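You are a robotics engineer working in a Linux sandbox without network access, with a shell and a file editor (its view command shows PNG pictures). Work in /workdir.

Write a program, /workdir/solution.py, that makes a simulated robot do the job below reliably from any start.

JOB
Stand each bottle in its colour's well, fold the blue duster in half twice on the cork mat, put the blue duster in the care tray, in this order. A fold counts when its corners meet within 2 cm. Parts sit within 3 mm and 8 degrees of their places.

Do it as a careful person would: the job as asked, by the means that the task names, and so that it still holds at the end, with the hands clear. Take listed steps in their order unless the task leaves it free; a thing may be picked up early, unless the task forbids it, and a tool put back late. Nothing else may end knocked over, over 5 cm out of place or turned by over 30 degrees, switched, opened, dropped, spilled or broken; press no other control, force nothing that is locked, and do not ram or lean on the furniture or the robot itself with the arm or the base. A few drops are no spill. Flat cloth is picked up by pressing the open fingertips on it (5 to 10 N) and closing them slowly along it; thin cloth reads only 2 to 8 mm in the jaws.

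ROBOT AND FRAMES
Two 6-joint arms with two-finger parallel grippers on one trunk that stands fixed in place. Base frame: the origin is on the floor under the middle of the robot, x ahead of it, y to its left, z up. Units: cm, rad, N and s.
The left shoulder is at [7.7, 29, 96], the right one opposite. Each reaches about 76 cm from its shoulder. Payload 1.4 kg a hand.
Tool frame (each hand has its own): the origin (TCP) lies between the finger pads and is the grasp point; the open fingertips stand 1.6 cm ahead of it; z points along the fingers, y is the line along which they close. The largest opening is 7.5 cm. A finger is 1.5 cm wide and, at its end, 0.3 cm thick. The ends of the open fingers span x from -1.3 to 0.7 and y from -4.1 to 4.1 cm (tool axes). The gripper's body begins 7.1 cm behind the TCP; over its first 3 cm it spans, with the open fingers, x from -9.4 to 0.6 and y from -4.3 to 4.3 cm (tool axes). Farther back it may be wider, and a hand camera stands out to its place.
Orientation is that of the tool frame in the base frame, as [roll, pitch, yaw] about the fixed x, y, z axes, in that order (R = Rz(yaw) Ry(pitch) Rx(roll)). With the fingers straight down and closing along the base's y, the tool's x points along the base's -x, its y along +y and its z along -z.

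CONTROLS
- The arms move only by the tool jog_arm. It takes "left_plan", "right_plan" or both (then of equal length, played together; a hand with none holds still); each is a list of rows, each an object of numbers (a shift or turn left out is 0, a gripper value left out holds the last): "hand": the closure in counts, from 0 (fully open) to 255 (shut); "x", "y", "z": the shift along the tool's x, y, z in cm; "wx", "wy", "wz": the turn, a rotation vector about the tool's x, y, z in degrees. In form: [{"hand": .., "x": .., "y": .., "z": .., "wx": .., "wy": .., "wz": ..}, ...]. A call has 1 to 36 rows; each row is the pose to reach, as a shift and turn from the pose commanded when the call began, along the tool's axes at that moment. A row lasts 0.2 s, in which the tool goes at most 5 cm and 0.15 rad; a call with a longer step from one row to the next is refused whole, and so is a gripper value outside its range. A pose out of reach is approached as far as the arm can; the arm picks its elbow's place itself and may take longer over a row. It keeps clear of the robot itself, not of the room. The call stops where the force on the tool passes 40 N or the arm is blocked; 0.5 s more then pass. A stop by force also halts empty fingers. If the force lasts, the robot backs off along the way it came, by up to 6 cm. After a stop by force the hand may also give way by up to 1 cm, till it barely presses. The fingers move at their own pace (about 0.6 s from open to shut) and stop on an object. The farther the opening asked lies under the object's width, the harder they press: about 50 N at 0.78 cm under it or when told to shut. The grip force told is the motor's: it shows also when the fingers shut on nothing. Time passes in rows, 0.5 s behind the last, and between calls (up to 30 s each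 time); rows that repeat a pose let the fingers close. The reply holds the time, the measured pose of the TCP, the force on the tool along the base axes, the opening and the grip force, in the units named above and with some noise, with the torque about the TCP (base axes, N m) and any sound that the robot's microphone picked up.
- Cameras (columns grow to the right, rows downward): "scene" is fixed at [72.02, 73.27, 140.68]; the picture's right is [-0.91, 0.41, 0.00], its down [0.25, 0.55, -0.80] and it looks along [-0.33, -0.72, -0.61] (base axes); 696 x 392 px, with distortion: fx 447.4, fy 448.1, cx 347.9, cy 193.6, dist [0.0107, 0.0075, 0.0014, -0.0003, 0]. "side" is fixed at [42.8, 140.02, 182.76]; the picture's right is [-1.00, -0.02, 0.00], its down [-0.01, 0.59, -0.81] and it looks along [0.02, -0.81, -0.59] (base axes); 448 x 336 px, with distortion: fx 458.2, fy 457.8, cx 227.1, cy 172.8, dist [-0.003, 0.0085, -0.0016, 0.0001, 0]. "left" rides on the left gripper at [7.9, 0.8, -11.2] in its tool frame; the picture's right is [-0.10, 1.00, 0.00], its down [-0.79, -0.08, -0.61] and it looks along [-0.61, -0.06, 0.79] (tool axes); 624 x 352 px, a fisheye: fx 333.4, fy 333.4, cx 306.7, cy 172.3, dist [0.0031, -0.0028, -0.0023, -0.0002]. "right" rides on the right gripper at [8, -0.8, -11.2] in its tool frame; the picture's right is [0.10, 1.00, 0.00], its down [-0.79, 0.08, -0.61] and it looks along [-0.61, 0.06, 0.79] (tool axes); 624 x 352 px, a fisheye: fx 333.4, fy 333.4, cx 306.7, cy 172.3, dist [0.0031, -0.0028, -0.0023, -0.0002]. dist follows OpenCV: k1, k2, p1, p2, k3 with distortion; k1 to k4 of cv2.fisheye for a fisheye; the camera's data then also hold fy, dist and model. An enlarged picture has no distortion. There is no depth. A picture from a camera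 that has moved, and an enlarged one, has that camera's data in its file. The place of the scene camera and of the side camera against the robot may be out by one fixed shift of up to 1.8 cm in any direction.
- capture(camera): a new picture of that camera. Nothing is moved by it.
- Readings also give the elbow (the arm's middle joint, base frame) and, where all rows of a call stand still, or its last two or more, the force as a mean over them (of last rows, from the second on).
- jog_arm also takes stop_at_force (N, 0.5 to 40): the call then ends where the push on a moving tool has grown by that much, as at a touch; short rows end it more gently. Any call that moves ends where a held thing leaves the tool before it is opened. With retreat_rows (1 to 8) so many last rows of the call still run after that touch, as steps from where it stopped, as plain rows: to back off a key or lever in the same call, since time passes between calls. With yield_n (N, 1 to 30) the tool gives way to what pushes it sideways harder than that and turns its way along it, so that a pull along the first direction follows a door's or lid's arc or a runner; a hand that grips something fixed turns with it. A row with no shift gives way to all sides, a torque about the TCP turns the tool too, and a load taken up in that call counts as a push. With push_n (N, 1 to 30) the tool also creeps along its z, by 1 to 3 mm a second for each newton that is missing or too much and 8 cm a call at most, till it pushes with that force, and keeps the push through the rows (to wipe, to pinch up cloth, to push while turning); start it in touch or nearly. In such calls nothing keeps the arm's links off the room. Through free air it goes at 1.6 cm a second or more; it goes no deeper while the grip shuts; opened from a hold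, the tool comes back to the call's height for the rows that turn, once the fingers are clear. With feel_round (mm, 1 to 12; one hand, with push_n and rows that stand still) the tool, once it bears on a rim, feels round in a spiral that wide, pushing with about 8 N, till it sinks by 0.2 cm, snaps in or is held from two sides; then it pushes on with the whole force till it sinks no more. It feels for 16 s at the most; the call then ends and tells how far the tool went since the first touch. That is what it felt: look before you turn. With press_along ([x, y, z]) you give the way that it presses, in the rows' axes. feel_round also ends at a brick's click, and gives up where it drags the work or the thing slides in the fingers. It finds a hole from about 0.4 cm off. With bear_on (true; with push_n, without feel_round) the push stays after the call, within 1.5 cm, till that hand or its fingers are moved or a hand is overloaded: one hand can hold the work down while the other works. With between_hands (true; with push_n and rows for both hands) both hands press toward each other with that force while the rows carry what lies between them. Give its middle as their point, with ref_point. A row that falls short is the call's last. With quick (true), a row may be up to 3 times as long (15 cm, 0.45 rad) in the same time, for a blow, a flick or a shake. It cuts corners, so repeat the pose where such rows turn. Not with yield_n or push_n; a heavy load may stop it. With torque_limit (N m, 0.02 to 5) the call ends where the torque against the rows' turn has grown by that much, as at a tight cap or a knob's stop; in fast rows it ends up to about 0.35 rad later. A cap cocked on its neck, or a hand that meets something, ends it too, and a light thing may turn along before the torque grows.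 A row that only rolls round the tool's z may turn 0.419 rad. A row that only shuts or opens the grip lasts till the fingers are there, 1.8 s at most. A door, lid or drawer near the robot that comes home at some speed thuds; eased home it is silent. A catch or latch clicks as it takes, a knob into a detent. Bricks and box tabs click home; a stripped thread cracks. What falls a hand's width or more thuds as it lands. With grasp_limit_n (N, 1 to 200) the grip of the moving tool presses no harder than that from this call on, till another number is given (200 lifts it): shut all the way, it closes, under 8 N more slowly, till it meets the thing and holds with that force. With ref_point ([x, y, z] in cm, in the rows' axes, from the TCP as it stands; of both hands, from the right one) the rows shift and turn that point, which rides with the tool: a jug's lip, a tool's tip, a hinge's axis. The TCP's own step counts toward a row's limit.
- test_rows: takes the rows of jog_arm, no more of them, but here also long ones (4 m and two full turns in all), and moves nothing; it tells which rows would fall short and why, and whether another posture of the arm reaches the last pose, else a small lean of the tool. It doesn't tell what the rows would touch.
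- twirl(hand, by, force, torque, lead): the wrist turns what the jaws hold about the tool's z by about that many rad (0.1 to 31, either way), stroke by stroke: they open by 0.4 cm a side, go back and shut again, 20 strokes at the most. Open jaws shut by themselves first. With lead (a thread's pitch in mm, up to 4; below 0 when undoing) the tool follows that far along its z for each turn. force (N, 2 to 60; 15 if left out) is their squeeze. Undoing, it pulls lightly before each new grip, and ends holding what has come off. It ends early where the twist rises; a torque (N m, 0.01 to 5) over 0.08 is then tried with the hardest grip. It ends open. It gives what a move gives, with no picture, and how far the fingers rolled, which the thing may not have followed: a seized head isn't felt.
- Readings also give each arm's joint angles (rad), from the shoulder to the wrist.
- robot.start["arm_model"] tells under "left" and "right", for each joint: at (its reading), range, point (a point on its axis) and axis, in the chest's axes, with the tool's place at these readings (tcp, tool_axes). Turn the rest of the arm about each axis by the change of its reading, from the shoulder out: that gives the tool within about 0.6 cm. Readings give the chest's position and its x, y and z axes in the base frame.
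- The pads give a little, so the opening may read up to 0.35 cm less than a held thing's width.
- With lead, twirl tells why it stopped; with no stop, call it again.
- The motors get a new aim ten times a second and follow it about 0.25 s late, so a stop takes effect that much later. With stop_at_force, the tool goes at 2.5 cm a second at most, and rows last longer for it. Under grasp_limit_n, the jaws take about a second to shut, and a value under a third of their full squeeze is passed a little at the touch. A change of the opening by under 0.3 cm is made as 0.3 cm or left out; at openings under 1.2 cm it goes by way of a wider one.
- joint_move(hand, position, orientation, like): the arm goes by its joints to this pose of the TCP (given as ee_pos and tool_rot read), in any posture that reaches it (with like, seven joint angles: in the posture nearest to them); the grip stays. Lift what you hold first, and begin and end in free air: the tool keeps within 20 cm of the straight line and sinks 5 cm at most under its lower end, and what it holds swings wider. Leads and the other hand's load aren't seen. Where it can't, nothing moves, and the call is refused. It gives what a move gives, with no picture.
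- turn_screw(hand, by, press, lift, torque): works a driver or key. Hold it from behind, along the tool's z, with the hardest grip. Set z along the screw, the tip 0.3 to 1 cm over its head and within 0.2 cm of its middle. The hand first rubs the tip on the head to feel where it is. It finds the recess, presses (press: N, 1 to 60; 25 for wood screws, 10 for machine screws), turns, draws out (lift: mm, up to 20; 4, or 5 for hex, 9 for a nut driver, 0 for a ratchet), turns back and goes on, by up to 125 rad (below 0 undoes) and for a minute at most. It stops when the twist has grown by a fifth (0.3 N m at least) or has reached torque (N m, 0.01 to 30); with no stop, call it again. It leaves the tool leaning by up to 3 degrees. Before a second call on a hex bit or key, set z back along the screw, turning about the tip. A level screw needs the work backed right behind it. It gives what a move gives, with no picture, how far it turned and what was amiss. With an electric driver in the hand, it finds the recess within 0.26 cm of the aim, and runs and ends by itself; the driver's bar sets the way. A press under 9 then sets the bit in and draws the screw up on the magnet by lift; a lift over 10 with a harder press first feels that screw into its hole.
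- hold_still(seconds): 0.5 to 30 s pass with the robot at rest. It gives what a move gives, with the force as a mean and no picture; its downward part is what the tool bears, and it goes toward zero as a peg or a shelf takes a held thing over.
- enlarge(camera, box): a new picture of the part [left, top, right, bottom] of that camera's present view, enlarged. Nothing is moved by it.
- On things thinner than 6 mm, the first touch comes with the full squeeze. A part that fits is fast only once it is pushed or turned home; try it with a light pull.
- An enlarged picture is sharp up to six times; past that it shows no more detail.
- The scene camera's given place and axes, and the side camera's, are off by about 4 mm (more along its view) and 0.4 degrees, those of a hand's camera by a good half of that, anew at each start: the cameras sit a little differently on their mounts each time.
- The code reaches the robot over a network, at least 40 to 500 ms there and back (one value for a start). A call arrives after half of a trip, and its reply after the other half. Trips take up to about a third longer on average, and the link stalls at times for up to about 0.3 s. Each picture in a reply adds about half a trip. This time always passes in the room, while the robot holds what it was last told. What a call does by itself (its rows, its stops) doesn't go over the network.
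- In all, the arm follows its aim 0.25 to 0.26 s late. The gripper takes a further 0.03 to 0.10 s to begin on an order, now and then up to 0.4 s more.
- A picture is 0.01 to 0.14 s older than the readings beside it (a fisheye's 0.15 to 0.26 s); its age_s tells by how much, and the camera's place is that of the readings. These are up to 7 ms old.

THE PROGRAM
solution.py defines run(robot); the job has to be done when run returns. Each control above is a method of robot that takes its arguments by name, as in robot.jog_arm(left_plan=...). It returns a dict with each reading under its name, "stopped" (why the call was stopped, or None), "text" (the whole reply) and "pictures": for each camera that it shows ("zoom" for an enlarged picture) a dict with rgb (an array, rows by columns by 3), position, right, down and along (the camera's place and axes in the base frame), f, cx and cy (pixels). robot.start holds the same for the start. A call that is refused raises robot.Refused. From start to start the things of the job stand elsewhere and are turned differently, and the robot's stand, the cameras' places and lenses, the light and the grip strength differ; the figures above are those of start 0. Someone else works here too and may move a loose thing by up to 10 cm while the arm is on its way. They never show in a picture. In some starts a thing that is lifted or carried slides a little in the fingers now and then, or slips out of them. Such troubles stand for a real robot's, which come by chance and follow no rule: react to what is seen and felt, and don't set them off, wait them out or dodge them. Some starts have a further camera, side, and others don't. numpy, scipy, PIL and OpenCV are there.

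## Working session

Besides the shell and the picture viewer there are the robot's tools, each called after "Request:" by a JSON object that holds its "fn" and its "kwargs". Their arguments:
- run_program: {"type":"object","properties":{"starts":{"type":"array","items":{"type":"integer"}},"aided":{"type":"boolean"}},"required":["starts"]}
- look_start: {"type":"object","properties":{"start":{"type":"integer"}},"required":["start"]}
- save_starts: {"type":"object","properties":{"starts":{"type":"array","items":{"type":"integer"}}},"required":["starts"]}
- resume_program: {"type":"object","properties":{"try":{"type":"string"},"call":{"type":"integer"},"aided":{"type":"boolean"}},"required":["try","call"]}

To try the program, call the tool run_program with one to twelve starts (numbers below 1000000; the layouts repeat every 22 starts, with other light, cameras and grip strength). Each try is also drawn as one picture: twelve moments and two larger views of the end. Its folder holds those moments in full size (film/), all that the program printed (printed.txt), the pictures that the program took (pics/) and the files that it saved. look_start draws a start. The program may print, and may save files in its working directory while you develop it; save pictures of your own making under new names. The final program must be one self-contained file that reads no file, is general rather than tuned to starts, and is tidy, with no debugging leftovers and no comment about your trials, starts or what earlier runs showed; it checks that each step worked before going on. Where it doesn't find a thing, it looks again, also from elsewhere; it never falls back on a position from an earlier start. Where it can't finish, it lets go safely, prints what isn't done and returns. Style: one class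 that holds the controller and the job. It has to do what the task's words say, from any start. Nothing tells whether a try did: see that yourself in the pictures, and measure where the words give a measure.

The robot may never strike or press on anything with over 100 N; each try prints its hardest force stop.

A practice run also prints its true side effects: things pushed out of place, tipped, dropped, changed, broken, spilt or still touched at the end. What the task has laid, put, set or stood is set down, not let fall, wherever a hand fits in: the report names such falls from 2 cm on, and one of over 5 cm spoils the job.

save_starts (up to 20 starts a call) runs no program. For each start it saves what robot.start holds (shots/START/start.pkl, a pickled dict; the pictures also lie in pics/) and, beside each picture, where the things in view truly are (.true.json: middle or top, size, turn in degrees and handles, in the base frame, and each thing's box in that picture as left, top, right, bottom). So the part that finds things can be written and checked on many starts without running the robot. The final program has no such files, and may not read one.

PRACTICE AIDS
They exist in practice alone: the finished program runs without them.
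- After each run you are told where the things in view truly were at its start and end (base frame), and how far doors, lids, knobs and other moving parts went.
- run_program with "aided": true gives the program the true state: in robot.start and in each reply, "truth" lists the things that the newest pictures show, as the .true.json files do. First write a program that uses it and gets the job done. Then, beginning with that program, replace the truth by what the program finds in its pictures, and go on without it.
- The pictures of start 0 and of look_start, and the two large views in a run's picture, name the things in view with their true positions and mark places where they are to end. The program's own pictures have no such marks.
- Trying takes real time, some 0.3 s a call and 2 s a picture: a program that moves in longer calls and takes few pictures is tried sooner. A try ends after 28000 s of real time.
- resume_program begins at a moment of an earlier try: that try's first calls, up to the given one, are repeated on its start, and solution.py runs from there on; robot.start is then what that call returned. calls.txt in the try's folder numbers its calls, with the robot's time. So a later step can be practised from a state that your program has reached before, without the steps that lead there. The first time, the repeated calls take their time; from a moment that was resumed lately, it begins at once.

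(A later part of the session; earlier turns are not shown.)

```bash
cd /workdir; wc -l src/*.py; cat src/60_fold.py
```

```text
   91 src/00_head.py
  383 src/10_geom.py
   79 src/20_outline.py
  404 src/30_ctl.py
  357 src/40_bottles.py
  198 src/50_duster.py
  309 src/60_fold.py
 1821 total
    # ------------------------------------------------------------ opening and folding the duster

    def work_place(self):
        """Where the open duster's near right corner belongs: on the mat, with all in reach."""
        corner = rectangle(self.mat, self.mat_yaw, MAT_SIDE - 2.6)[0]
        return np.array([max(corner[0], self.arms["right"].base[0] + 28), corner[1]])

    def hang(self, wishes):
        """Lift the duster clear of the mat, square it to the robot and pull it taut.

        Returns the span between the hands, or 0 if only one holds it."""
        tips = np.array([self.tip(hand) for hand in wishes])
        first, half = tips.mean(0), (tips[0] - tips[-1]) * [0.5, 0.5, 0]
        last = self.on_mat(self.work_place() + [-6, DUSTER_SIDE / 2], DUSTER_SIDE + 3.5)
        spin = UP * wrap(np.pi / 2 - bearing(half))
        self.lead({hand: [first + (last - first) * [part ** 2, part, np.sin(part * np.pi / 2)]
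                          + side * turn(spin * part) @ half for part in (0.25, 0.5, 0.75, 1)]
                   for hand, side in zip(wishes, (1, -1))}, wishes)
        if self.holds_duster(*HANDS):
            half = np.array([0, 0.7 * DUSTER_SIDE, 0])
            self.lead({"left": [last + half], "right": [last - half]}, wishes, stop_at_force=6)
        return norm(self.tip("left") - self.tip("right")) * self.holds_duster(*HANDS)

    def draw_out(self, wishes, by_corners):
        """Hang the duster up and draw it out over the mat, as far as what hangs under the hands
        is long: away from the robot, so that its free corners come to lie near.

        If it is held `by_corners` and these are a side apart, lay it down toward the robot and
        let go of it."""
        span = self.hang(wishes) - 0.7
        if idle := [hand for hand in HANDS if not self.holds_duster(hand)]:
            self.travel({hand: self.lookout(hand, 0.1) for hand in idle}, FULL_OPENING)
        right = self.work_place() + [0, 9 if idle else np.clip((DUSTER_SIDE - span) / 2, -2, 5)]
        lanes = {"left": right + [0, 6 if idle else max(span, 18)], "right": right}
        lanes = {hand: lanes[hand] for hand in HANDS if hand not in idle}
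        self.duster_place = self.work_place() + DUSTER_SIDE / 2
        if by_corners and 23 < span < DUSTER_SIDE:
            self.sweep(lanes, AHEAD, DRAW_BACK[:2], wishes, 3.5)
            self.sweep(lanes, AHEAD, DRAW_BACK[2:], {hand: wish + [self.v["lean0"], 0, 0] for hand, wish in wishes.items()}, 3.5)
            self.stage("laid0", at=self.duster_place, size=32)
            self.release({hand: self.v["wipe0"] * np.array([-1, side]) for hand, side in SIDES.items()}, 3.0)
        else:
            path = DRAW_BY_CORNER if idle else DRAW_BY_DIAGONAL if span > DUSTER_SIDE else DRAW_BY_EDGE
            self.sweep(lanes, AHEAD, path, wishes, 3.5)

    def take_tip(self, hand, duster, cost, holding, bite):
        """Pinch the best tip of the outline that the hand can reach. Tells whether there was one."""
        for tip in tips_by(duster, cost)[:3]:
            spots = {hand: spot_at_tip(duster, tip, bite)}
            apart = all(norm(spots[hand].anchor - self.tip(other)[:2]) > 8 for other in holding)
            if stances := apart and self.pinch_stances(spots, holding):
                self.planned(duster, spots)
                self.pinch(spots, stances, duster, 1.5)
                return True
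        return False

    def spread(self, duster, keeper):
        """Hang the duster up by two tips and draw it out. Returns the hand that still holds it.

        What hangs lowest and then trails is a corner. The free hand takes that, and the other
        lets go in its turn, till the two hold the ends of one edge."""
        if keeper:
            hand, held = HANDS[keeper == "left"], self.tip(keeper)
            order = keeper, hand
            for again in (False, True):
                duster = self.survey_duster(keeper) if again else duster
                if (not self.take_tip(hand, duster, lambda p: p[:, 0] + 0.15 * abs(p[:, 1] - held[1]), [keeper], self.v['bite'] + 0.6 * again)
                        or self.holds_duster(hand)):
                    break
            if not self.holds_duster(hand):
                return None
            by_corners, self.holds_corner = self.holds_corner, True
        else:
            by_corners = self.holds_corner = duster.area > 0.77 * DUSTER_SIDE ** 2
            order = "right", "left"
            for hand, side in zip(order, (1, -1)):
                self.take_tip(hand, duster, lambda p: 0.5 * p[:, 0] + side * p[:, 1],
                              list(filter(self.holds_duster, HANDS)), self.v['bite0'])
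        holders = list(filter(self.holds_duster, HANDS))
        if not holders:
            return None
        spin = wrap(np.pi / 2 - bearing(self.tip("left") - self.tip("right"))) * (len(holders) - 1)
        if len(holders) == 1:
            other = HANDS[holders == ["left"]]
            self.travel({other: self.lookout(other, 0.1)}, FULL_OPENING)
        self.draw_out({hand: upright(np.clip(self.stance(hand)[2] + spin, -1.2, 1.2)) for hand in holders},
                      by_corners)
        holders = list(filter(self.holds_duster, order))
        self.let_go(holders[:-1])
        return holders[-1] if holders else None

    def halves_differ(self, hand, along):
        """By how much the duster is longer on the left of a held ridge than on its right."""
        view, starts = self.look(hand), self.tip(hand)[:2] + np.outer([1.5, 2.5, 3.5], along)
        halves = [self.rim_seen(view, starts + 6 * way, way) for way in (across(along), -across(along))]
        self.note("HALVES", hand, *halves, halves[0] - halves[1])
        return halves[0] - halves[1]

    def lay_down(self, lanes, way, facings, lean):
        """Lift the duster by a crease, so that its halves hang side by side, and draw it down on
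        the mat against a way. Tells whether it was held to the end."""
        self.sweep({hand: self.tip(hand)[:2] for hand in lanes}, way, [(0, 16)], None, 3)
        self.sweep(lanes, way, self.v["lay1"][:1], {hand: np.r_[0.2 * way, facings[hand]] for hand in lanes}, 3)
        self.stage("hung%d" % (3 - len(lanes)))
        self.sweep(lanes, way, self.v["lay1"][1:], {hand: np.r_[lean * way, facings[hand]] for hand in lanes}, 3)
        self.stage("laid%d" % (3 - len(lanes)))
        held = self.holds_duster(*lanes)
        self.release(dict.fromkeys(lanes, -1.5 * way), 3.0)
        self.duster_place = np.mean(list(lanes.values()), 0) + (HALF_SIDE / 2 - 2) * way
        return held

    def lay_strip(self, span):
        """Lay the halved duster, held at both ends of its crease, down toward the robot."""
        crease = self.work_place() + [self.v["out1"], DUSTER_SIDE / 2]
        return self.lay_down({hand: crease + [0, side * span / 2] for hand, side in SIDES.items()}, AHEAD,
                             {hand: -side * np.pi / 2 for hand, side in SIDES.items()}, self.v["lean1"])

    def fold_in_half(self, duster, box):
        """Pinch the open duster at both ends of its middle line, lift that and lay it down. Tells
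        whether it came to that.

        If a pinch misses the middle, the next one there is begun a little aside."""
        spots = {hand: ridge(box.at(0.5, 0.5 + side * 0.43) + side * self.nudges[hand] * box.ahead, -side * box.left, 4.5)
                 for hand, side in SIDES.items()}
        if not self.try_pinch(spots, duster):
            return False
        for hand, side in SIDES.items():
            uneven = self.halves_differ(hand, -side * box.left)
            self.nudges[hand] = self.v["nudge"] * np.sign(uneven) if abs(uneven) > 1.4 else 0.0
        self.stage("pinched1")
        return not any(self.nudges.values()) and self.lay_strip(norm(self.tip("left") - self.tip("right")))

    def lay_strip_again(self, duster, box):
        """Take the halved duster at both ends of its crease, pull that taut and lay it down anew.
        Tells whether it came to that."""
        spots = {hand: scoop(box.at(0, 0.5 + side * 0.41), box.ahead, 2.2, 3.8, -side * np.pi / 2 + bearing(box.ahead), step=0.15)
                 for hand, side in SIDES.items()}
        if not self.try_pinch(spots, duster):
            return False
        stances = {hand: self.stance(hand) for hand in HANDS}
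        middle = np.mean([self.tip(hand) for hand in HANDS], 0)[:2]
        self.sweep({hand: self.tip(hand)[:2] for hand in HANDS}, AHEAD, [(3, 10)], stances)
        self.lead({hand: [self.on_mat(middle + 3 * box.ahead + side * 0.55 * DUSTER_SIDE * box.left, 10)]
                   for hand, side in SIDES.items()}, stances, stop_at_force=6)
        self.note("HUNG again", norm(self.tip("left") - self.tip("right")), [self.opening(h) for h in HANDS])
        return self.holds_duster(*HANDS) and self.lay_strip(norm(self.tip("left") - self.tip("right")) - 0.7)

    def iron_corners(self, duster, box, curled):
        """Stroke the open duster's curled corners flat: one finger holds, the other goes outward."""
        for shares in curled:
            hand, (short, inward) = HANDS[1 - shares[1]], shortfall(duster, box, shares)
            self.short(box, shares, short, "before")
            start = max(5.6, 2 * short + 1.5)
            spot = scoop(box.at(*shares), inward, start, 1.3, step=-0.1, end=min(start + 1, 7.3))
            self.try_pinch({hand: spot}, duster, 3.0)
            if shares != curled[-1]:
                self.travel({hand: self.lookout(hand, 0.1)}, FULL_OPENING)

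    def nip(self, hand, place, height, wish):
        """Let go of a standing ridge, straddle it at another place, shut the fingers on it and
        lift it a little."""
        stance = self.stances_for([{hand: self.on_mat(place, height)}], {hand: wish}, {hand: self.stance(hand)}, [hand])[0][hand]
        self.set_fingers([hand], 5.0)
        poses = [self.tip_pose(self.on_mat(place, level), stance) for level in (4, height + 1, height)]
        position, axes = self.pose(hand)
        self.move({hand: [(position + 1.5 * UP, axes), *poses[:2]]}, 2.0)
        self.settle({hand: poses[2]}, 0.2)
        self.jog({hand: [make_row(opening=opening) for opening in (4, 3, 2, 1, 0, 0, 0)]})
        self.note("PINCH nip", hand, self.opening(hand), self.tip(hand) - self.mat, np.degrees(stance))
        self.shift(hand, self.v["lift2"] * UP)

    def fold_strip(self, duster, box):
        """Raise a ridge across the middle of the halved duster, lift it by that and lay it down.
        Tells whether it came to that.

        Only at the first crease does a pinch take both layers. The ridge that it leaves is pinched
        again farther along."""
        v, start = self.v, box.at(0, 0.5)
        aside = self.strip_nudge - 0.3 * direction(self.outward("left", start)) @ box.left
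        if not self.try_pinch({"left": ridge(start + 0.3 * box.ahead + aside * box.left, box.ahead, v["width2"])}, duster, v["lift1"]):
            return False
        self.halves_differ("left", box.ahead)
        start += box.left * ((self.tip("left")[:2] - start) @ box.left)
        self.nip("left", start + v["walk"][0] * box.ahead, v["walk"][1], upright(bearing(box.ahead)))
        view, place = self.look("left"), self.tip("left")[:2]
        rims = [self.rim_seen(view, (place + 6 * way)[None], way) for way in (box.left, -box.left)]
        self.note("RIMS", *rims, rims[0] - rims[1])
        self.stage("nipped2", at=duster.middle, size=30)
        if abs(rims[0] - rims[1]) > 1.7:
            self.strip_nudge += 0.2 * np.sign(rims[0] - rims[1])
            return False
        end = np.minimum(self.work_place() + v["end2"], self.mat[:2] + [-1.5, 5])
        return self.holds_duster("left") and self.lay_down({"left": end}, AHEAD, {"left": np.pi / 2}, v["lean2"])

    def take_middle(self, hand, duster, box):
        """Pinch the folded duster at the corner where its creases meet: all layers are joined there."""
        short, inward = shortfall(duster, box, (0, 0))
        spot = scoop(box.at(0, 0) + short * inward, inward, self.v["bite3"], self.v["bite3"] + 1.8, step=0.3)
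        return self.try_pinch({hand: spot}, duster, 1.5)

    def draw_even(self, duster, box):
        """Draw the folded duster along the mat by the corner where its creases meet, which pulls
        the slack out of its layers."""
        self.travel({"right": self.lookout("right", -0.5)})
        if self.take_middle("left", duster, box):
            way = unit(box.ahead + box.left)
            end = self.tip("left")[:2] - 12 * way
            self.sweep({"left": end}, way, self.v["even"], {"left": np.r_[0.6 * way, self.stance("left")[2]]})
            self.stage("laid3")
            self.release({"left": -1.2 * way}, 3.0)
            self.duster_place = end + 9 * way

    def square_up(self, hand, duster, box, end, inset):
        """Push the folded duster's free corners together from both sides."""
        way = unit(box.ahead + box.left)
        spot = ridge(box.at(1, 1) - inset * way, way, 7.0, end, 0.65 * (hand == "right"))
        self.try_pinch({hand: spot}, duster, 0.5)
        self.stage("gathered", at=box.at(1, 1), size=14)
        self.release({hand: np.zeros(2)}, 4.0)

    def tuck(self, hand, duster, box):
        short, inward = shortfall(duster, box, (1, 1))
        self.try_pinch({hand: scoop(box.at(1, 1) + short * inward, inward, 3.0, 4.6, step=0.3, end=1.5)}, duster, 3.0)

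    def stow(self, duster, box):
        """Take the folded duster by the corner where its creases meet, since all layers are joined
        there, and draw it over the rim into the tray. Tells whether it came to that."""
        v, inward = self.v, unit(box.ahead + box.left)
        if not self.take_middle("right", duster, box):
            return False
        self.stage("pinched3", at=duster.middle, size=22)
        facing = self.stance("right")[2]
        self.sweep({"right": self.tip("right")[:2]}, -inward, [(2, 3), (4, v["high3"])], {"right": np.r_[0.3 * inward, facing]})
        self.find_tray([self.look(name) for name in self.fixed])
        axes = np.array([direction(self.tray.yaw), across(direction(self.tray.yaw))])
        self.lead({"right": [self.on_mat(self.tray.bed + np.array(place) @ axes, height) for *place, height in v["path3"]]},
                  {"right": np.r_[v["lean3"] * unit(axes.sum(0)), self.tray.yaw - np.pi / 4]}, 2.5)
        self.duster_place = self.tray.bed
        self.stage("in3")
        self.release({"right": -v["wipe3"] * unit(axes.sum(0))}, 3.0)
        return True

    def look_into_tray(self):
        self.travel({"right": self.reachable("right", at_height(self.tray.bed - [12, 0], self.bench + 22), 0.0)}, FULL_OPENING)
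        return self.look_at_duster(["right"], [])

    def take_out(self, duster):
        """Lift the duster out of the tray and lay it on the mat."""
        self.travel({"left": self.lookout("left", 0.1)})
        if self.try_pinch({"right": ridge(duster.middle, direction(self.tray.yaw), 5.0, lean=0.4)}, duster):
            self.lead({"right": [self.on_mat(duster.middle - [3, 0], 26)]})
            self.draw_out({"right": upright(0.4)}, False)

    def fold_and_stow_duster(self):
        folds, keeper, ironed, relaid, todo = 0, None, False, 0, []
        for _ in range(self.rounds):
            if self.state["t"] > self.v["until"] + 80 * folds:
                break
            if not keeper:
                self.let_go(HANDS)
            duster = self.survey_duster(keeper)
            box = box_of(duster)
            shown = folds_shown(box)
            shorts = {shares: shortfall(duster, box, shares)[0] for shares in ((1, 1), (1, 0), (0, 1), (0, 0))}
            curled = [shares for shares, short in shorts.items() if short > (1.8 if shares == (1, 0) else 1.0)]
            self.note("BOX", folds, keeper, shown, box.at(0, 0) - self.mat[:2], np.degrees(bearing(box.ahead)), box.size, box.filled, np.array(list(shorts.values())), self.state["t"])
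            self.stage("survey%d" % folds, at=duster.middle, size=32 if folds < 2 else 20)
            if keeper and duster.area > 0.7 * DUSTER_SIDE ** 2:
                keeper = None
            elif not keeper and self.past_rim(duster.middle) > 0:
                folds = 0
                self.take_out(self.look_into_tray())
            elif folds == 2 and box.size.max() < 19 and todo:
                op = todo.pop(0)
                self.note("OP", op)
                if op == "drag":
                    self.draw_even(duster, box)
                elif op == "tuck":
                    self.tuck("left", duster, box)
                else:
                    self.square_up("left", duster, box, *op)
            elif folds == 2 and box.size.max() < 19:
                if self.stow(duster, box):
                    for op in self.v["tray"] + [None]:
                        duster = self.look_into_tray()
                        box = box_of(duster)
                        self.note("BOX tray", box.at(0.5, 0.5) - self.tray.bed, np.degrees(bearing(box.ahead)), box.size, box.filled,
                                  np.array([shortfall(duster, box, shares)[0] for shares in shorts]), self.state["t"])
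                        self.stage("tray", at=self.tray.bed, size=26)
                        self.note("OP", op)
                        if op and self.past_rim(duster.middle) > 0:
                            self.square_up("right", duster, box, *op)
                    if self.state["t"] > self.v["until"] - 60:
                        return
                    folds = 0
            elif folds == 1 and shown == 1 and box.filled > 0.985 and max(shorts.values()) < 1.5:
                folds = 1 + self.fold_strip(duster, box)
                todo = list(self.v["mat"])
            elif folds == 1 and abs(box.size[0] - HALF_SIDE) < 1.5 and box.size[1] > 20 and relaid < 3:
                relaid += 1
                self.lay_strip_again(duster, box)
            elif shown == 0 and not keeper and curled and not ironed:
                self.iron_corners(duster, box, curled)
                ironed = True
            elif shown == 0 and not keeper and max(shorts.values()) < 2.2:
                folds = int(self.fold_in_half(duster, box))
            else:
                folds, ironed, relaid, keeper = 0, False, 0, self.spread(duster, keeper)
        raise Unfinished("the duster could not be folded and put in the tray")
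```

```bash
cd /workdir; for s in 235 236 237 238 239 240 241; do echo "=== $s $(grep VARIANT runs/095_start$s/log.txt | cut -c9-)"; grep -E "BOTTLES done|BOX (1|2|tray)|OP |EXP (survey2|tray)|RIMS|Unfinished:" runs/095_start$s/log.txt | sed -E 's/EXP (survey2|tray) .* d (\[[^]]*\]).*/   d \2/' | cut -c1-110; done
```

```text
=== 235 {mat: (drag, (0, 2.40), tuck), tray: ((0, 2.40))}
BOTTLES done 146.20
  #128 t192.1 jog_arm n=6 {'stop_at_force': 6} l [28.93, 18.11, 109.43] F[-0.5, -1.9, -0.4] w0.22 | r [28.8, -
  #155 t239.1 jog_arm n=6 {'stop_at_force': 6} l [28.96, 12.76, 109.43] F[0.0, -0.9, -1.3] w0.22 | r [28.45, -
  #176 t280.8 jog_arm n=6 {'stop_at_force': 6} l [28.6, 14.87, 109.62] F[-0.9, -0.5, -0.5] w0.18 | r [28.66, -
BOX 1 None 1 [ -9.76 -20.41] 0.00 [14.6 29.8] 1.00 [1.13 0.85 0.14 0.57] 382.80
RIMS 6.80 7.50 -0.70
BOX 2 None 2 [-7.78 -5.34] -12.09 [15.37 14.94] 0.96 [0.5  0.91 0.38 2.06] 451.40
   d [0.8 1.3 1.6 1.9 2.1 2.7]
OP drag
BOX 2 None 2 [-18.17 -11.33] -7.82 [15.64 15.  ] 0.96 [0.53 1.1  0.7  1.86] 478.50
   d [0.8 1.3 1.4 1.7 2.4 2.5]
OP (0, 2.40)
BOX 2 None 2 [-17.94 -10.8 ] -7.59 [15.25 14.73] 0.97 [1.12 0.91 0.68 1.48] 502.70
   d [1.  1.3 1.5 1.6 2.5 2.7]
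OP tuck
BOX 2 None 2 [-17.74 -10.95] -6.34 [15.57 14.88] 0.96 [1.47 1.18 0.73 1.51] 524.80
   d [0.8 1.7 1.7 1.8 2.4 2.5]
BOX tray [-1.47 -0.52] 18.00 [16.47 17.22] 0.93 [1.96 1.07 1.82 2.22] 555.00
   d [1.6 1.8 2.  2.9 3.2 4.7]
OP (0, 2.40)
BOX tray [-1.77 -0.62] 19.86 [16.42 17.11] 0.93 [1.88 1.   1.81 2.17] 588.80
   d [1.4 1.7 2.  2.2 2.6 4. ]
OP None
  #408 t691.3 jog_arm n=8 {'stop_at_force': 6} l [29.21, 11.53, 109.78] F[-0.4, -1.4, 0.4] w0.14 | r [28.9, -7
  #437 t750.8 jog_arm n=6 {'stop_at_force': 6} l [29.36, 17.55, 110.02] F[1.4, 0.0, 0.4] w0.14 | r [28.79, -12
job.Unfinished: the duster could not be folded and put in the tray
=== 236 {mat: ((0, 2.40), drag, (0, 3.20)), tray: ((0, 3.20))}
BOTTLES done 167.90
  #138 t216.8 jog_arm n=6 {'stop_at_force': 6} l [31.1, 35.02, 109.58] F[0.3, -1.3, 0.1] w0.2 | r [31.88, 1.76
  #158 t256.7 jog_arm n=6 {'stop_at_force': 6} l [31.3, 29.97, 109.21] F[1.6, 0.2, 0.3] w0.2 | r [31.17, 7.65,
BOX 1 None 1 [-16.45 -20.1 ] -1.27 [14.66 29.75] 1.00 [0.84 0.59 0.72 0.38] 358.00
RIMS 6.00 6.40 -0.40
BOX 2 None 2 [-12.87  -6.02] -4.57 [14.51 14.58] 1.00 [0.55 0.89 0.31 1.02] 418.10
   d [0.9 1.2 2.  4.5 4.7 4.9]
OP (0, 2.40)
BOX 2 None 2 [-12.54  -6.19] -3.37 [14.15 14.68] 0.99 [1.04 0.81 0.22 0.89] 443.30
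   d [0.5 0.9 1.1 3.9 4.7 5. ]
OP drag
BOX 2 None 2 [-23.2  -13.54] -3.37 [15.17 14.62] 0.99 [0.42 0.71 0.67 1.31] 470.90
   d [0.4 0.6 0.8 4.4 4.6 4.7]
OP (0, 3.20)
BOX 2 None None [-21.95 -13.66] 0.00 [14.6 14.4] 0.94 [1.84 0.85 1.13 0.85] 502.90
   d [0.4 0.4 0.5 5.7 6.  6.2]
BOX tray [-3.38  2.47] 23.20 [15.45 15.5 ] 0.96 [-0.2   0.35  2.66  0.24] 535.70
   d [0.4 0.4 0.7 0.8 1.2 1.5]
OP (0, 3.20)
BOX tray [-2.96  3.37] 20.56 [15.27 15.08] 0.97 [ 0.54 -0.08  1.63  0.26] 560.60
   d [0.3 0.3 0.6 0.7 0.9 1.2]
OP None
  #410 t742.2 jog_arm n=6 {'stop_at_force': 6} l [31.8, 31.31, 109.44] F[0.2, -1.6, -0.6] w0.2 | r [30.92, 6.0
job.Unfinished: the duster could not be folded and put in the tray
=== 237 {mat: (drag, (1.50, 2.60), (0, 2.60)), tray: ((1.50, 2.60), (0, 2.60))}
BOTTLES done 141.60
  #134 t181.3 jog_arm n=6 {'stop_at_force': 6} l [28.79, 22.61, 109.51] F[-0.7, -1.7, -0.3] w0.36 | r [29.0, -
  #204 t291.6 jog_arm n=6 {'stop_at_force': 6} l [29.55, 23.62, 109.5] F[-0.5, -1.6, -0.6] w0.29 | r [28.98, -
  #291 t435.3 jog_arm n=6 {'stop_at_force': 6} l [29.28, 22.85, 109.54] F[1.2, -1.4, -0.2] w0.23 | r [29.07, -
  #317 t484.0 jog_arm n=6 {'stop_at_force': 6} l [28.76, 23.26, 109.6] F[0.0, -2.4, -0.9] w0.17 | r [29.06, -7
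  #335 t520.6 jog_arm n=4 {'stop_at_force': 6} l [28.52, 25.21, 109.42] F[-0.1, -2.1, -0.8] w0.17 | r [29.24, 
  #354 t556.9 jog_arm n=6 {'stop_at_force': 6} l [29.22, 19.77, 109.42] F[-0.5, -0.5, 0.7] w0.23 | r [28.84, -
  #468 t751.2 jog_arm n=6 {'stop_at_force': 6} l [29.7, 21.27, 109.54] F[0.2, -1.0, 0.6] w0.15 | r [28.68, -5.
job.Unfinished: the duster could not be folded and put in the tray
=== 238 {mat: (drag, (0, 2.40), tuck), tray: ((0, 2.40))}
BOTTLES done 162.70
  #158 t213.7 jog_arm n=6 {'stop_at_force': 6} l [27.66, 16.01, 109.36] F[-0.9, -1.0, -0.4] w0.34 | r [27.08, 
  #205 t288.3 jog_arm n=6 {'stop_at_force': 6} l [27.92, 13.53, 109.21] F[-0.4, -0.4, -0.3] w0.32 | r [27.67, 
  #224 t327.1 jog_arm n=6 {'stop_at_force': 6} l [27.46, 16.87, 108.92] F[-0.3, -0.8, -0.8] w0.08 | r [27.69, 
BOX 1 None 1 [-11.39 -19.63] 0.00 [14.4 29.6] 1.00 [ 0.28  0.57 -0.    0.57] 411.50
RIMS 6.30 7.10 -0.80
BOX 2 None None [-9.22 -4.67] -9.46 [15.91 14.57] 0.98 [1.07 1.37 0.44 0.42] 476.40
   d [0.3 0.6 2.3 2.5 2.8 3. ]
OP drag
BOX 2 None None [-19.76 -12.31] 5.10 [15.98 14.59] 0.98 [1.07 1.35 0.58 0.78] 502.30
   d [0.3 0.7 2.3 2.6 2.6 3. ]
OP (0, 2.40)
BOX 2 None 2 [-19.83 -12.29] 5.01 [15.6  14.41] 0.98 [1.37 0.89 0.52 0.78] 531.50
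   d [0.4 0.9 1.8 2.  2.4 2.6]
OP tuck
BOX 2 None 2 [-19.81 -12.17] 4.54 [15.68 14.56] 0.98 [1.38 1.02 0.44 0.89] 552.40
   d [0.2 0.8 1.9 2.1 2.6 2.8]
BOX tray [-2.14  0.32] 17.35 [15.9  16.32] 0.95 [1.33 0.29 1.9  1.16] 581.10
   d [1.1 1.3 1.5 2.  2.1 3. ]
OP (0, 2.40)
BOX tray [-2.05  0.34] 17.10 [15.6 15.5] 0.98 [ 1.85 -0.1   1.15  0.87] 613.10
   d [0.6 0.9 1.1 1.3 1.3 1.5]
OP None
  #445 t710.6 jog_arm n=8 {'stop_at_force': 6} l [27.72, 11.24, 109.53] F[-0.4, -1.2, -0.2] w0.18 | r [27.92, 
  #492 t781.8 jog_arm n=6 {'stop_at_force': 6} l [27.48, 17.82, 109.05] F[0.9, -1.2, 0.0] w0.18 | r [27.56, -1
job.Unfinished: the duster could not be folded and put in the tray
=== 239 {mat: ((0, 2.40), drag, (0, 3.20)), tray: ((0, 3.20))}
BOTTLES done 115.80
  #114 t158.6 jog_arm n=6 {'stop_at_force': 6} l [28.36, 34.16, 108.7] F[-0.4, -1.9, 0.5] w0.24 | r [29.56, -0
  #152 t220.5 jog_arm n=6 {'stop_at_force': 6} l [28.2, 28.61, 108.68] F[0.0, 0.8, -0.8] w0.24 | r [28.65, 6.6
  #185 t274.7 jog_arm n=6 {'stop_at_force': 6} l [28.07, 31.15, 108.66] F[0.3, -1.1, -0.5] w0.15 | r [29.42, 3
BOX 1 None 1 [ -4.71 -20.18] 1.51 [14.72 29.89] 1.01 [0.56 0.13 0.72 0.41] 371.70
RIMS 6.00 6.20 -0.20
BOX 2 None 2 [-3.32 -4.97] -7.47 [14.35 14.19] 1.01 [0.65 0.37 0.18 0.45] 418.00
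   d [1.  1.1 2.  3.2 3.7 3.8]
OP (0, 2.40)
BOX 2 None 2 [-3.23 -5.12] -6.84 [14.19 14.25] 1.00 [0.82 0.32 0.28 0.52] 440.30
   d [0.5 0.9 1.5 3.4 3.7 4.2]
OP drag
BOX 2 None 2 [-12.66 -11.95] -3.69 [14.48 14.53] 0.97 [1.51 0.37 0.63 0.81] 463.90
   d [0.5 1.3 1.3 2.2 2.5 3. ]
OP (0, 3.20)
  #315 t478.5 jog_arm n=20 {'push_n': 7, 'grasp_limit_n': 200} l [42.91, 22.59, 76.5] F[-0.5, 0.2, 0.3] w1.12 
BOX 2 None None [-11.21 -11.88] 4.90 [13.69 13.56] 0.95 [1.64 0.35 0.96 0.18] 487.10
   d [0.6 1.4 1.6 1.8 2.3 2.9]
BOX tray [-3.05  1.62] 16.50 [15.23 15.55] 0.96 [-0.41  0.63  1.76  0.44] 515.10
   d [0.6 1.1 1.2 1.4 1.7 1.7]
OP (0, 3.20)
BOX tray [-2.74  3.76] 1.55 [14.95 16.22] 0.91 [-1.02  1.    1.47  0.35] 541.80
   d [0.7 1.1 1.3 1.4 1.5 1.7]
OP None
  #446 t685.6 jog_arm n=8 {'stop_at_force': 6} l [28.87, 25.18, 108.77] F[-0.8, -1.4, 0.7] w0.17 | r [30.03, 8
  #474 t730.4 jog_arm n=6 {'stop_at_force': 6} l [28.78, 30.58, 108.62] F[0.3, -0.4, -0.3] w0.17 | r [29.08, 4
  #502 t779.1 jog_arm n=6 {'stop_at_force': 6} l [28.79, 30.35, 108.28] F[-0.1, -0.6, 0.1] w0.29 | r [29.3, 4.
job.Unfinished: the duster could not be folded and put in the tray
=== 240 {mat: (drag, (1.50, 2.60), (0, 2.60)), tray: ((1.50, 2.60), (0, 2.60))}
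BOTTLES done 130.10
  #159 t253.3 jog_arm n=6 {'stop_at_force': 6} l [27.21, 21.7, 108.45] F[0.6, -0.2, -0.4] w0.15 | r [27.74, -6
  #185 t303.1 jog_arm n=6 {'stop_at_force': 6} l [27.29, 21.59, 108.92] F[0.4, -0.6, 0.7] w0.18 | r [28.15, -6
  #213 t355.5 jog_arm n=6 {'stop_at_force': 6} l [26.97, 21.18, 109.24] F[0.3, -0.3, -0.9] w0.18 | r [28.14, -
BOX 1 None 1 [ -5.85 -20.03] 0.00 [14.4 30. ] 0.99 [ 0.99  0.71 -0.    0.28] 464.50
BOX 1 None 1 [ -5.92 -19.97] 0.00 [14.4 29.8] 1.00 [0.99 0.71 0.   0.28] 473.60
BOX 1 None 1 [ -5.95 -20.01] 0.00 [14.4 30. ] 1.00 [ 0.99  0.71 -0.    0.28] 482.80
BOX 1 None 1 [ -5.95 -20.01] 0.00 [14.4 30. ] 0.99 [ 0.99  0.71 -0.    0.28] 491.80
BOX 1 None 1 [ -5.94 -20.01] 0.00 [14.4 30. ] 1.00 [ 0.99  0.71 -0.    0.28] 500.70
BOX 1 None 1 [ -5.98 -20.02] 0.00 [14.4 30. ] 0.99 [ 0.99  0.71 -0.    0.28] 509.70
BOX 1 None 1 [ -5.94 -20.01] 0.00 [14.4  29.95] 0.99 [0.96 0.71 0.11 0.28] 518.70
BOX 1 None 1 [ -5.93 -20.01] 0.00 [14.4 30. ] 1.00 [ 0.99  0.71 -0.    0.28] 527.70
BOX 1 None 1 [ -5.95 -20.01] 0.00 [14.4 30. ] 0.99 [ 0.99  0.71 -0.    0.28] 536.40
BOX 1 None 1 [ -5.94 -19.99] 0.00 [14.4 30. ] 1.00 [ 0.99  0.71 -0.    0.28] 545.20
BOX 1 None 1 [ -5.94 -20.  ] 0.00 [14.4 30. ] 1.00 [ 0.99  0.71 -0.    0.14] 554.00
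BOX 1 None 1 [ -6.05 -19.94] -0.63 [14.3  29.94] 1.00 [ 1.01  0.62 -0.16  0.27] 562.80
BOX 1 None 1 [ -5.95 -20.01] 0.00 [14.4 30. ] 0.99 [ 0.99  0.71 -0.    0.28] 571.80
BOX 1 None 1 [ -5.92 -19.99] 0.00 [14.4 29.8] 1.00 [ 0.85  0.71 -0.14  0.28] 580.70
BOX 1 None 1 [ -5.92 -19.99] 0.00 [14.4  29.94] 1.00 [ 0.94  0.71 -0.05  0.28] 589.50
BOX 1 None 1 [ -6.   -19.94] -0.44 [14.33 29.84] 1.01 [ 0.91  0.65 -0.05  0.29] 598.60
BOX 1 None 1 [ -5.95 -20.03] 0.00 [14.4 30. ] 1.00 [ 0.99  0.71 -0.    0.28] 607.30
BOX 1 None 1 [ -5.96 -20.  ] 0.00 [14.4 30. ] 0.99 [ 0.99  0.71 -0.    0.28] 616.30
BOX 1 None 1 [ -5.94 -20.01] 0.00 [14.4 30. ] 1.00 [ 0.99  0.71 -0.    0.28] 624.90
BOX 1 None 1 [ -5.95 -20.  ] 0.00 [14.4 30. ] 1.00 [ 0.99  0.71 -0.    0.28] 633.60
BOX 1 None 1 [ -6.16 -19.95] -0.47 [14.48 29.95] 1.00 [0.99 0.64 0.12 0.25] 642.10
BOX 1 None 1 [ -6.04 -19.95] -0.63 [14.29 29.97] 1.00 [ 1.03  0.62 -0.14  0.26] 650.90
BOX 1 None 1 [ -5.95 -19.99] 0.00 [14.4  29.94] 1.00 [ 0.94  0.71 -0.05  0.28] 659.80
BOX 1 None 1 [ -5.99 -19.94] -0.42 [14.31 29.92] 1.00 [ 0.96  0.65 -0.01  0.27] 668.70
BOX 1 None 1 [ -5.93 -20.  ] 0.00 [14.4 30. ] 0.99 [ 0.99  0.71 -0.    0.28] 677.50
BOX 1 None 1 [ -5.94 -20.  ] 0.00 [14.4 30. ] 1.00 [ 0.99  0.71 -0.    0.28] 686.40
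BOX 1 None 1 [ -5.96 -20.01] 0.00 [14.4 30. ] 1.00 [ 0.99  0.71 -0.    0.28] 695.20
BOX 1 None 1 [ -5.95 -20.03] 0.00 [14.4 30. ] 0.99 [ 0.99  0.71 -0.    0.28] 703.90
BOX 1 None 1 [ -5.94 -20.  ] 0.00 [14.4 30. ] 0.99 [ 0.99  0.71 -0.    0.28] 712.60
BOX 1 None 1 [ -5.94 -20.  ] 0.00 [14.4 30. ] 1.00 [ 0.99  0.71 -0.    0.28] 721.30
BOX 1 None 1 [ -5.96 -20.01] 0.00 [14.4 30. ] 0.99 [ 0.99  0.71 -0.    0.28] 730.20
BOX 1 None 1 [ -5.94 -20.01] 0.00 [14.4 30. ] 1.00 [ 0.99  0.71 -0.    0.28] 739.00
BOX 1 None 1 [ -5.96 -20.  ] 0.00 [14.4 30. ] 1.00 [ 0.99  0.71 -0.    0.28] 747.80
job.Unfinished: the duster could not be folded and put in the tray
=== 241 {mat: (drag, (0, 2.40), tuck), tray: ((0, 2.40))}
BOTTLES done 119.40
  #121 t159.1 jog_arm n=6 {'stop_at_force': 6} l [32.7, 16.17, 109.09] F[0.2, -1.5, -0.2] w0.28 | r [32.43, -1
  #163 t221.7 jog_arm n=6 {'stop_at_force': 6} l [32.51, 13.78, 109.27] F[-0.2, 0.1, -1.1] w0.28 | r [32.57, -
  #182 t257.9 jog_arm n=6 {'stop_at_force': 6} l [32.52, 16.57, 108.87] F[0.2, -0.1, -0.9] w0.15 | r [32.83, -
BOX 1 None 1 [-16.13 -19.87] 0.00 [14.4 29.6] 1.03 [0.14 0.42 0.14 0.14] 343.10
RIMS 6.20 7.70 -1.50
BOX 2 None None [-14.53  -2.35] -19.65 [17.73 13.87] 0.90 [0.88 0.91 1.49 3.06] 391.90
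   d [0.6 2.4 2.9 3.5 5.6 6.1]
OP drag
BOX 2 None None [-26.47  -7.7 ] -18.10 [18.74 14.14] 0.92 [0.96 1.08 1.74 2.19] 417.40
   d [0.6 2.4 3.  3.4 5.6 6.1]
OP (0, 2.40)
BOX 2 None None [-26.25  -8.65] -14.04 [18.56 14.23] 0.91 [1.18 1.18 1.57 2.42] 440.90
   d [0.4 2.6 2.9 2.9 5.4 5.6]
OP tuck
BOX 2 None None [-25.87  -7.76] -16.70 [18.75 14.08] 0.92 [1.03 1.18 1.41 2.48] 460.20
   d [0.3 3.  3.2 3.3 6.1 6.4]
BOX tray [-3.17 -1.7 ] -6.01 [13.32 15.41] 0.93 [0.9  1.23 1.61 2.01] 497.50
   d [1.6 2.4 3.9 4.5 5.1 5.4]
OP (0, 2.40)
BOX tray [-3.39 -1.89] -11.84 [13.11 15.18] 0.94 [-0.41  1.1   1.31  2.12] 517.90
   d [1.5 2.6 3.2 3.9 4.  4.8]
OP None
  #412 t617.2 jog_arm n=8 {'stop_at_force': 6} l [33.05, 9.83, 109.48] F[0.0, -0.6, 0.2] w0.2 | r [32.71, -4.8
  #431 t653.9 jog_arm n=6 {'stop_at_force': 6} l [32.07, 18.98, 109.41] F[0.5, -1.4, -1.8] w0.2 | r [32.48, -1
  #482 t739.1 jog_arm n=6 {'stop_at_force': 6} l [32.34, 16.86, 109.29] F[-0.1, -0.1, -0.1] w0.2 | r [32.4, -1
BOX 1 None 1 [-16.13 -19.67] 0.00 [14.6 29.6] 1.01 [0.42 0.71 0.28 0.42] 824.40
RIMS 6.60 8.20 -1.60
BOX 2 None None [  0.97 -12.48] 42.66 [11.92 20.74] 0.73 [2.74 4.26 2.44 0.15] 886.90
   d [ 2.   7.3  8.3 16.7 18.5 20. ]
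job.Unfinished: the duster could not be folded and put in the tray
```

```bash
cd /workdir; grep -E "#(1[0-9]|2[0-9]|3[0-9]) |LEANT" runs/095_start233/log.txt | cut -c1-420 | head -30; ls runs/095_start233 | head -30
```

```text
  #10 capture right
  #11 t15.0 jog_arm n=6  r [28.54, -11.39, 83.94] F[-0.5, -0.4, 0.5] w5.99 SHORT right(row 4: the arm would meet the robot's body; short by 1.2 cm and 0.0 rad)
  #12 t15.8 jog_arm n=1  r [28.52, -11.43, 83.84] F[-0.3, -0.5, -0.6] w5.51
  #13 t17.3 jog_arm n=5  r [24.35, -14.5, 90.49] F[0.7, -0.2, 0.2] w5.51
  #14 t20.0 jog_arm n=10  r [27.72, -29.29, 103.64] F[-0.5, -0.6, -0.7] w7.51
  #15 capture right
  #16 capture scene
  #17 capture side
  #18 t28.9 jog_arm n=14  r [53.31, -38.7, 88.51] F[0.2, -0.3, -0.5] w5.99 STOP stopped in row 13 (right hand): the arm was blocked; the commanded pose is now the measured one LEANT the right forearm leant on something, up to 13 N
  #19 capture right
  #20 t31.6 jog_arm n=7  r [56.04, -39.46, 81.21] F[-0.5, 1.2, 0.7] w4.59
  #21 t32.6 jog_arm n=2  r [56.05, -39.31, 80.99] F[-0.6, -0.1, 0.3] w4.59
  #22 t34.0 jog_arm n=4  r [58.28, -38.73, 80.48] F[-2.9, -1.4, 4.4] w4.59
  #23 t34.9 jog_arm n=2  r [58.32, -38.75, 80.26] F[-5.6, -2.2, 9.1] w4.59
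  #24 t35.9 jog_arm n=2  r [58.31, -38.72, 80.15] F[-6.3, -4.2, 13.8] w4.59
  #25 t37.0 jog_arm n=2  r [58.23, -38.68, 80.04] F[-6.0, -3.8, 15.6] w4.55
  #26 t38.0 jog_arm n=2  r [58.28, -38.62, 79.95] F[-8.6, -6.7, 19.4] w4.55
  #27 t39.1 jog_arm n=1 {'grasp_limit_n': 40} r [58.93, -38.07, 80.29] F[0.6, 0.4, 0.5] w2.33 STOP stopped in row 1 (right hand): the force on the tool passed its limit at 40 N (the readings are from after the stop); the commanded pose is now the measured one
  #28 t40.1 jog_arm n=1  r [59.41, -38.33, 80.72] F[-0.4, -0.7, 4.2] w5.03
  #29 t41.6 jog_arm n=5  r [53.41, -39.97, 84.7] F[0.7, 0.2, 0.1] w5.03 LEANT the right forearm leant on something, up to 7 N
  #30 t45.4 jog_arm n=16  r [27.95, -30.11, 103.98] F[0.4, -0.4, 0.0] w7.51
  #31 capture right
  #32 capture scene
  #33 capture side
  #34 t54.3 jog_arm n=14  r [54.39, -38.95, 90.01] F[1.2, -0.8, -0.5] w5.96 STOP stopped in row 13 (right hand): the arm was blocked; the commanded pose is now the measured one LEANT the right forearm leant on something, up to 23 N
  #35 capture right
  #36 t58.4 jog_arm n=14  r [28.81, -29.45, 103.81] F[0.8, 0.8, -0.3] w7.47
  #37 capture right
  #38 capture scene
  #39 capture side
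calls.pkl
calls.txt
film
film.png
log.txt
pics
printed.txt
solution.py
```

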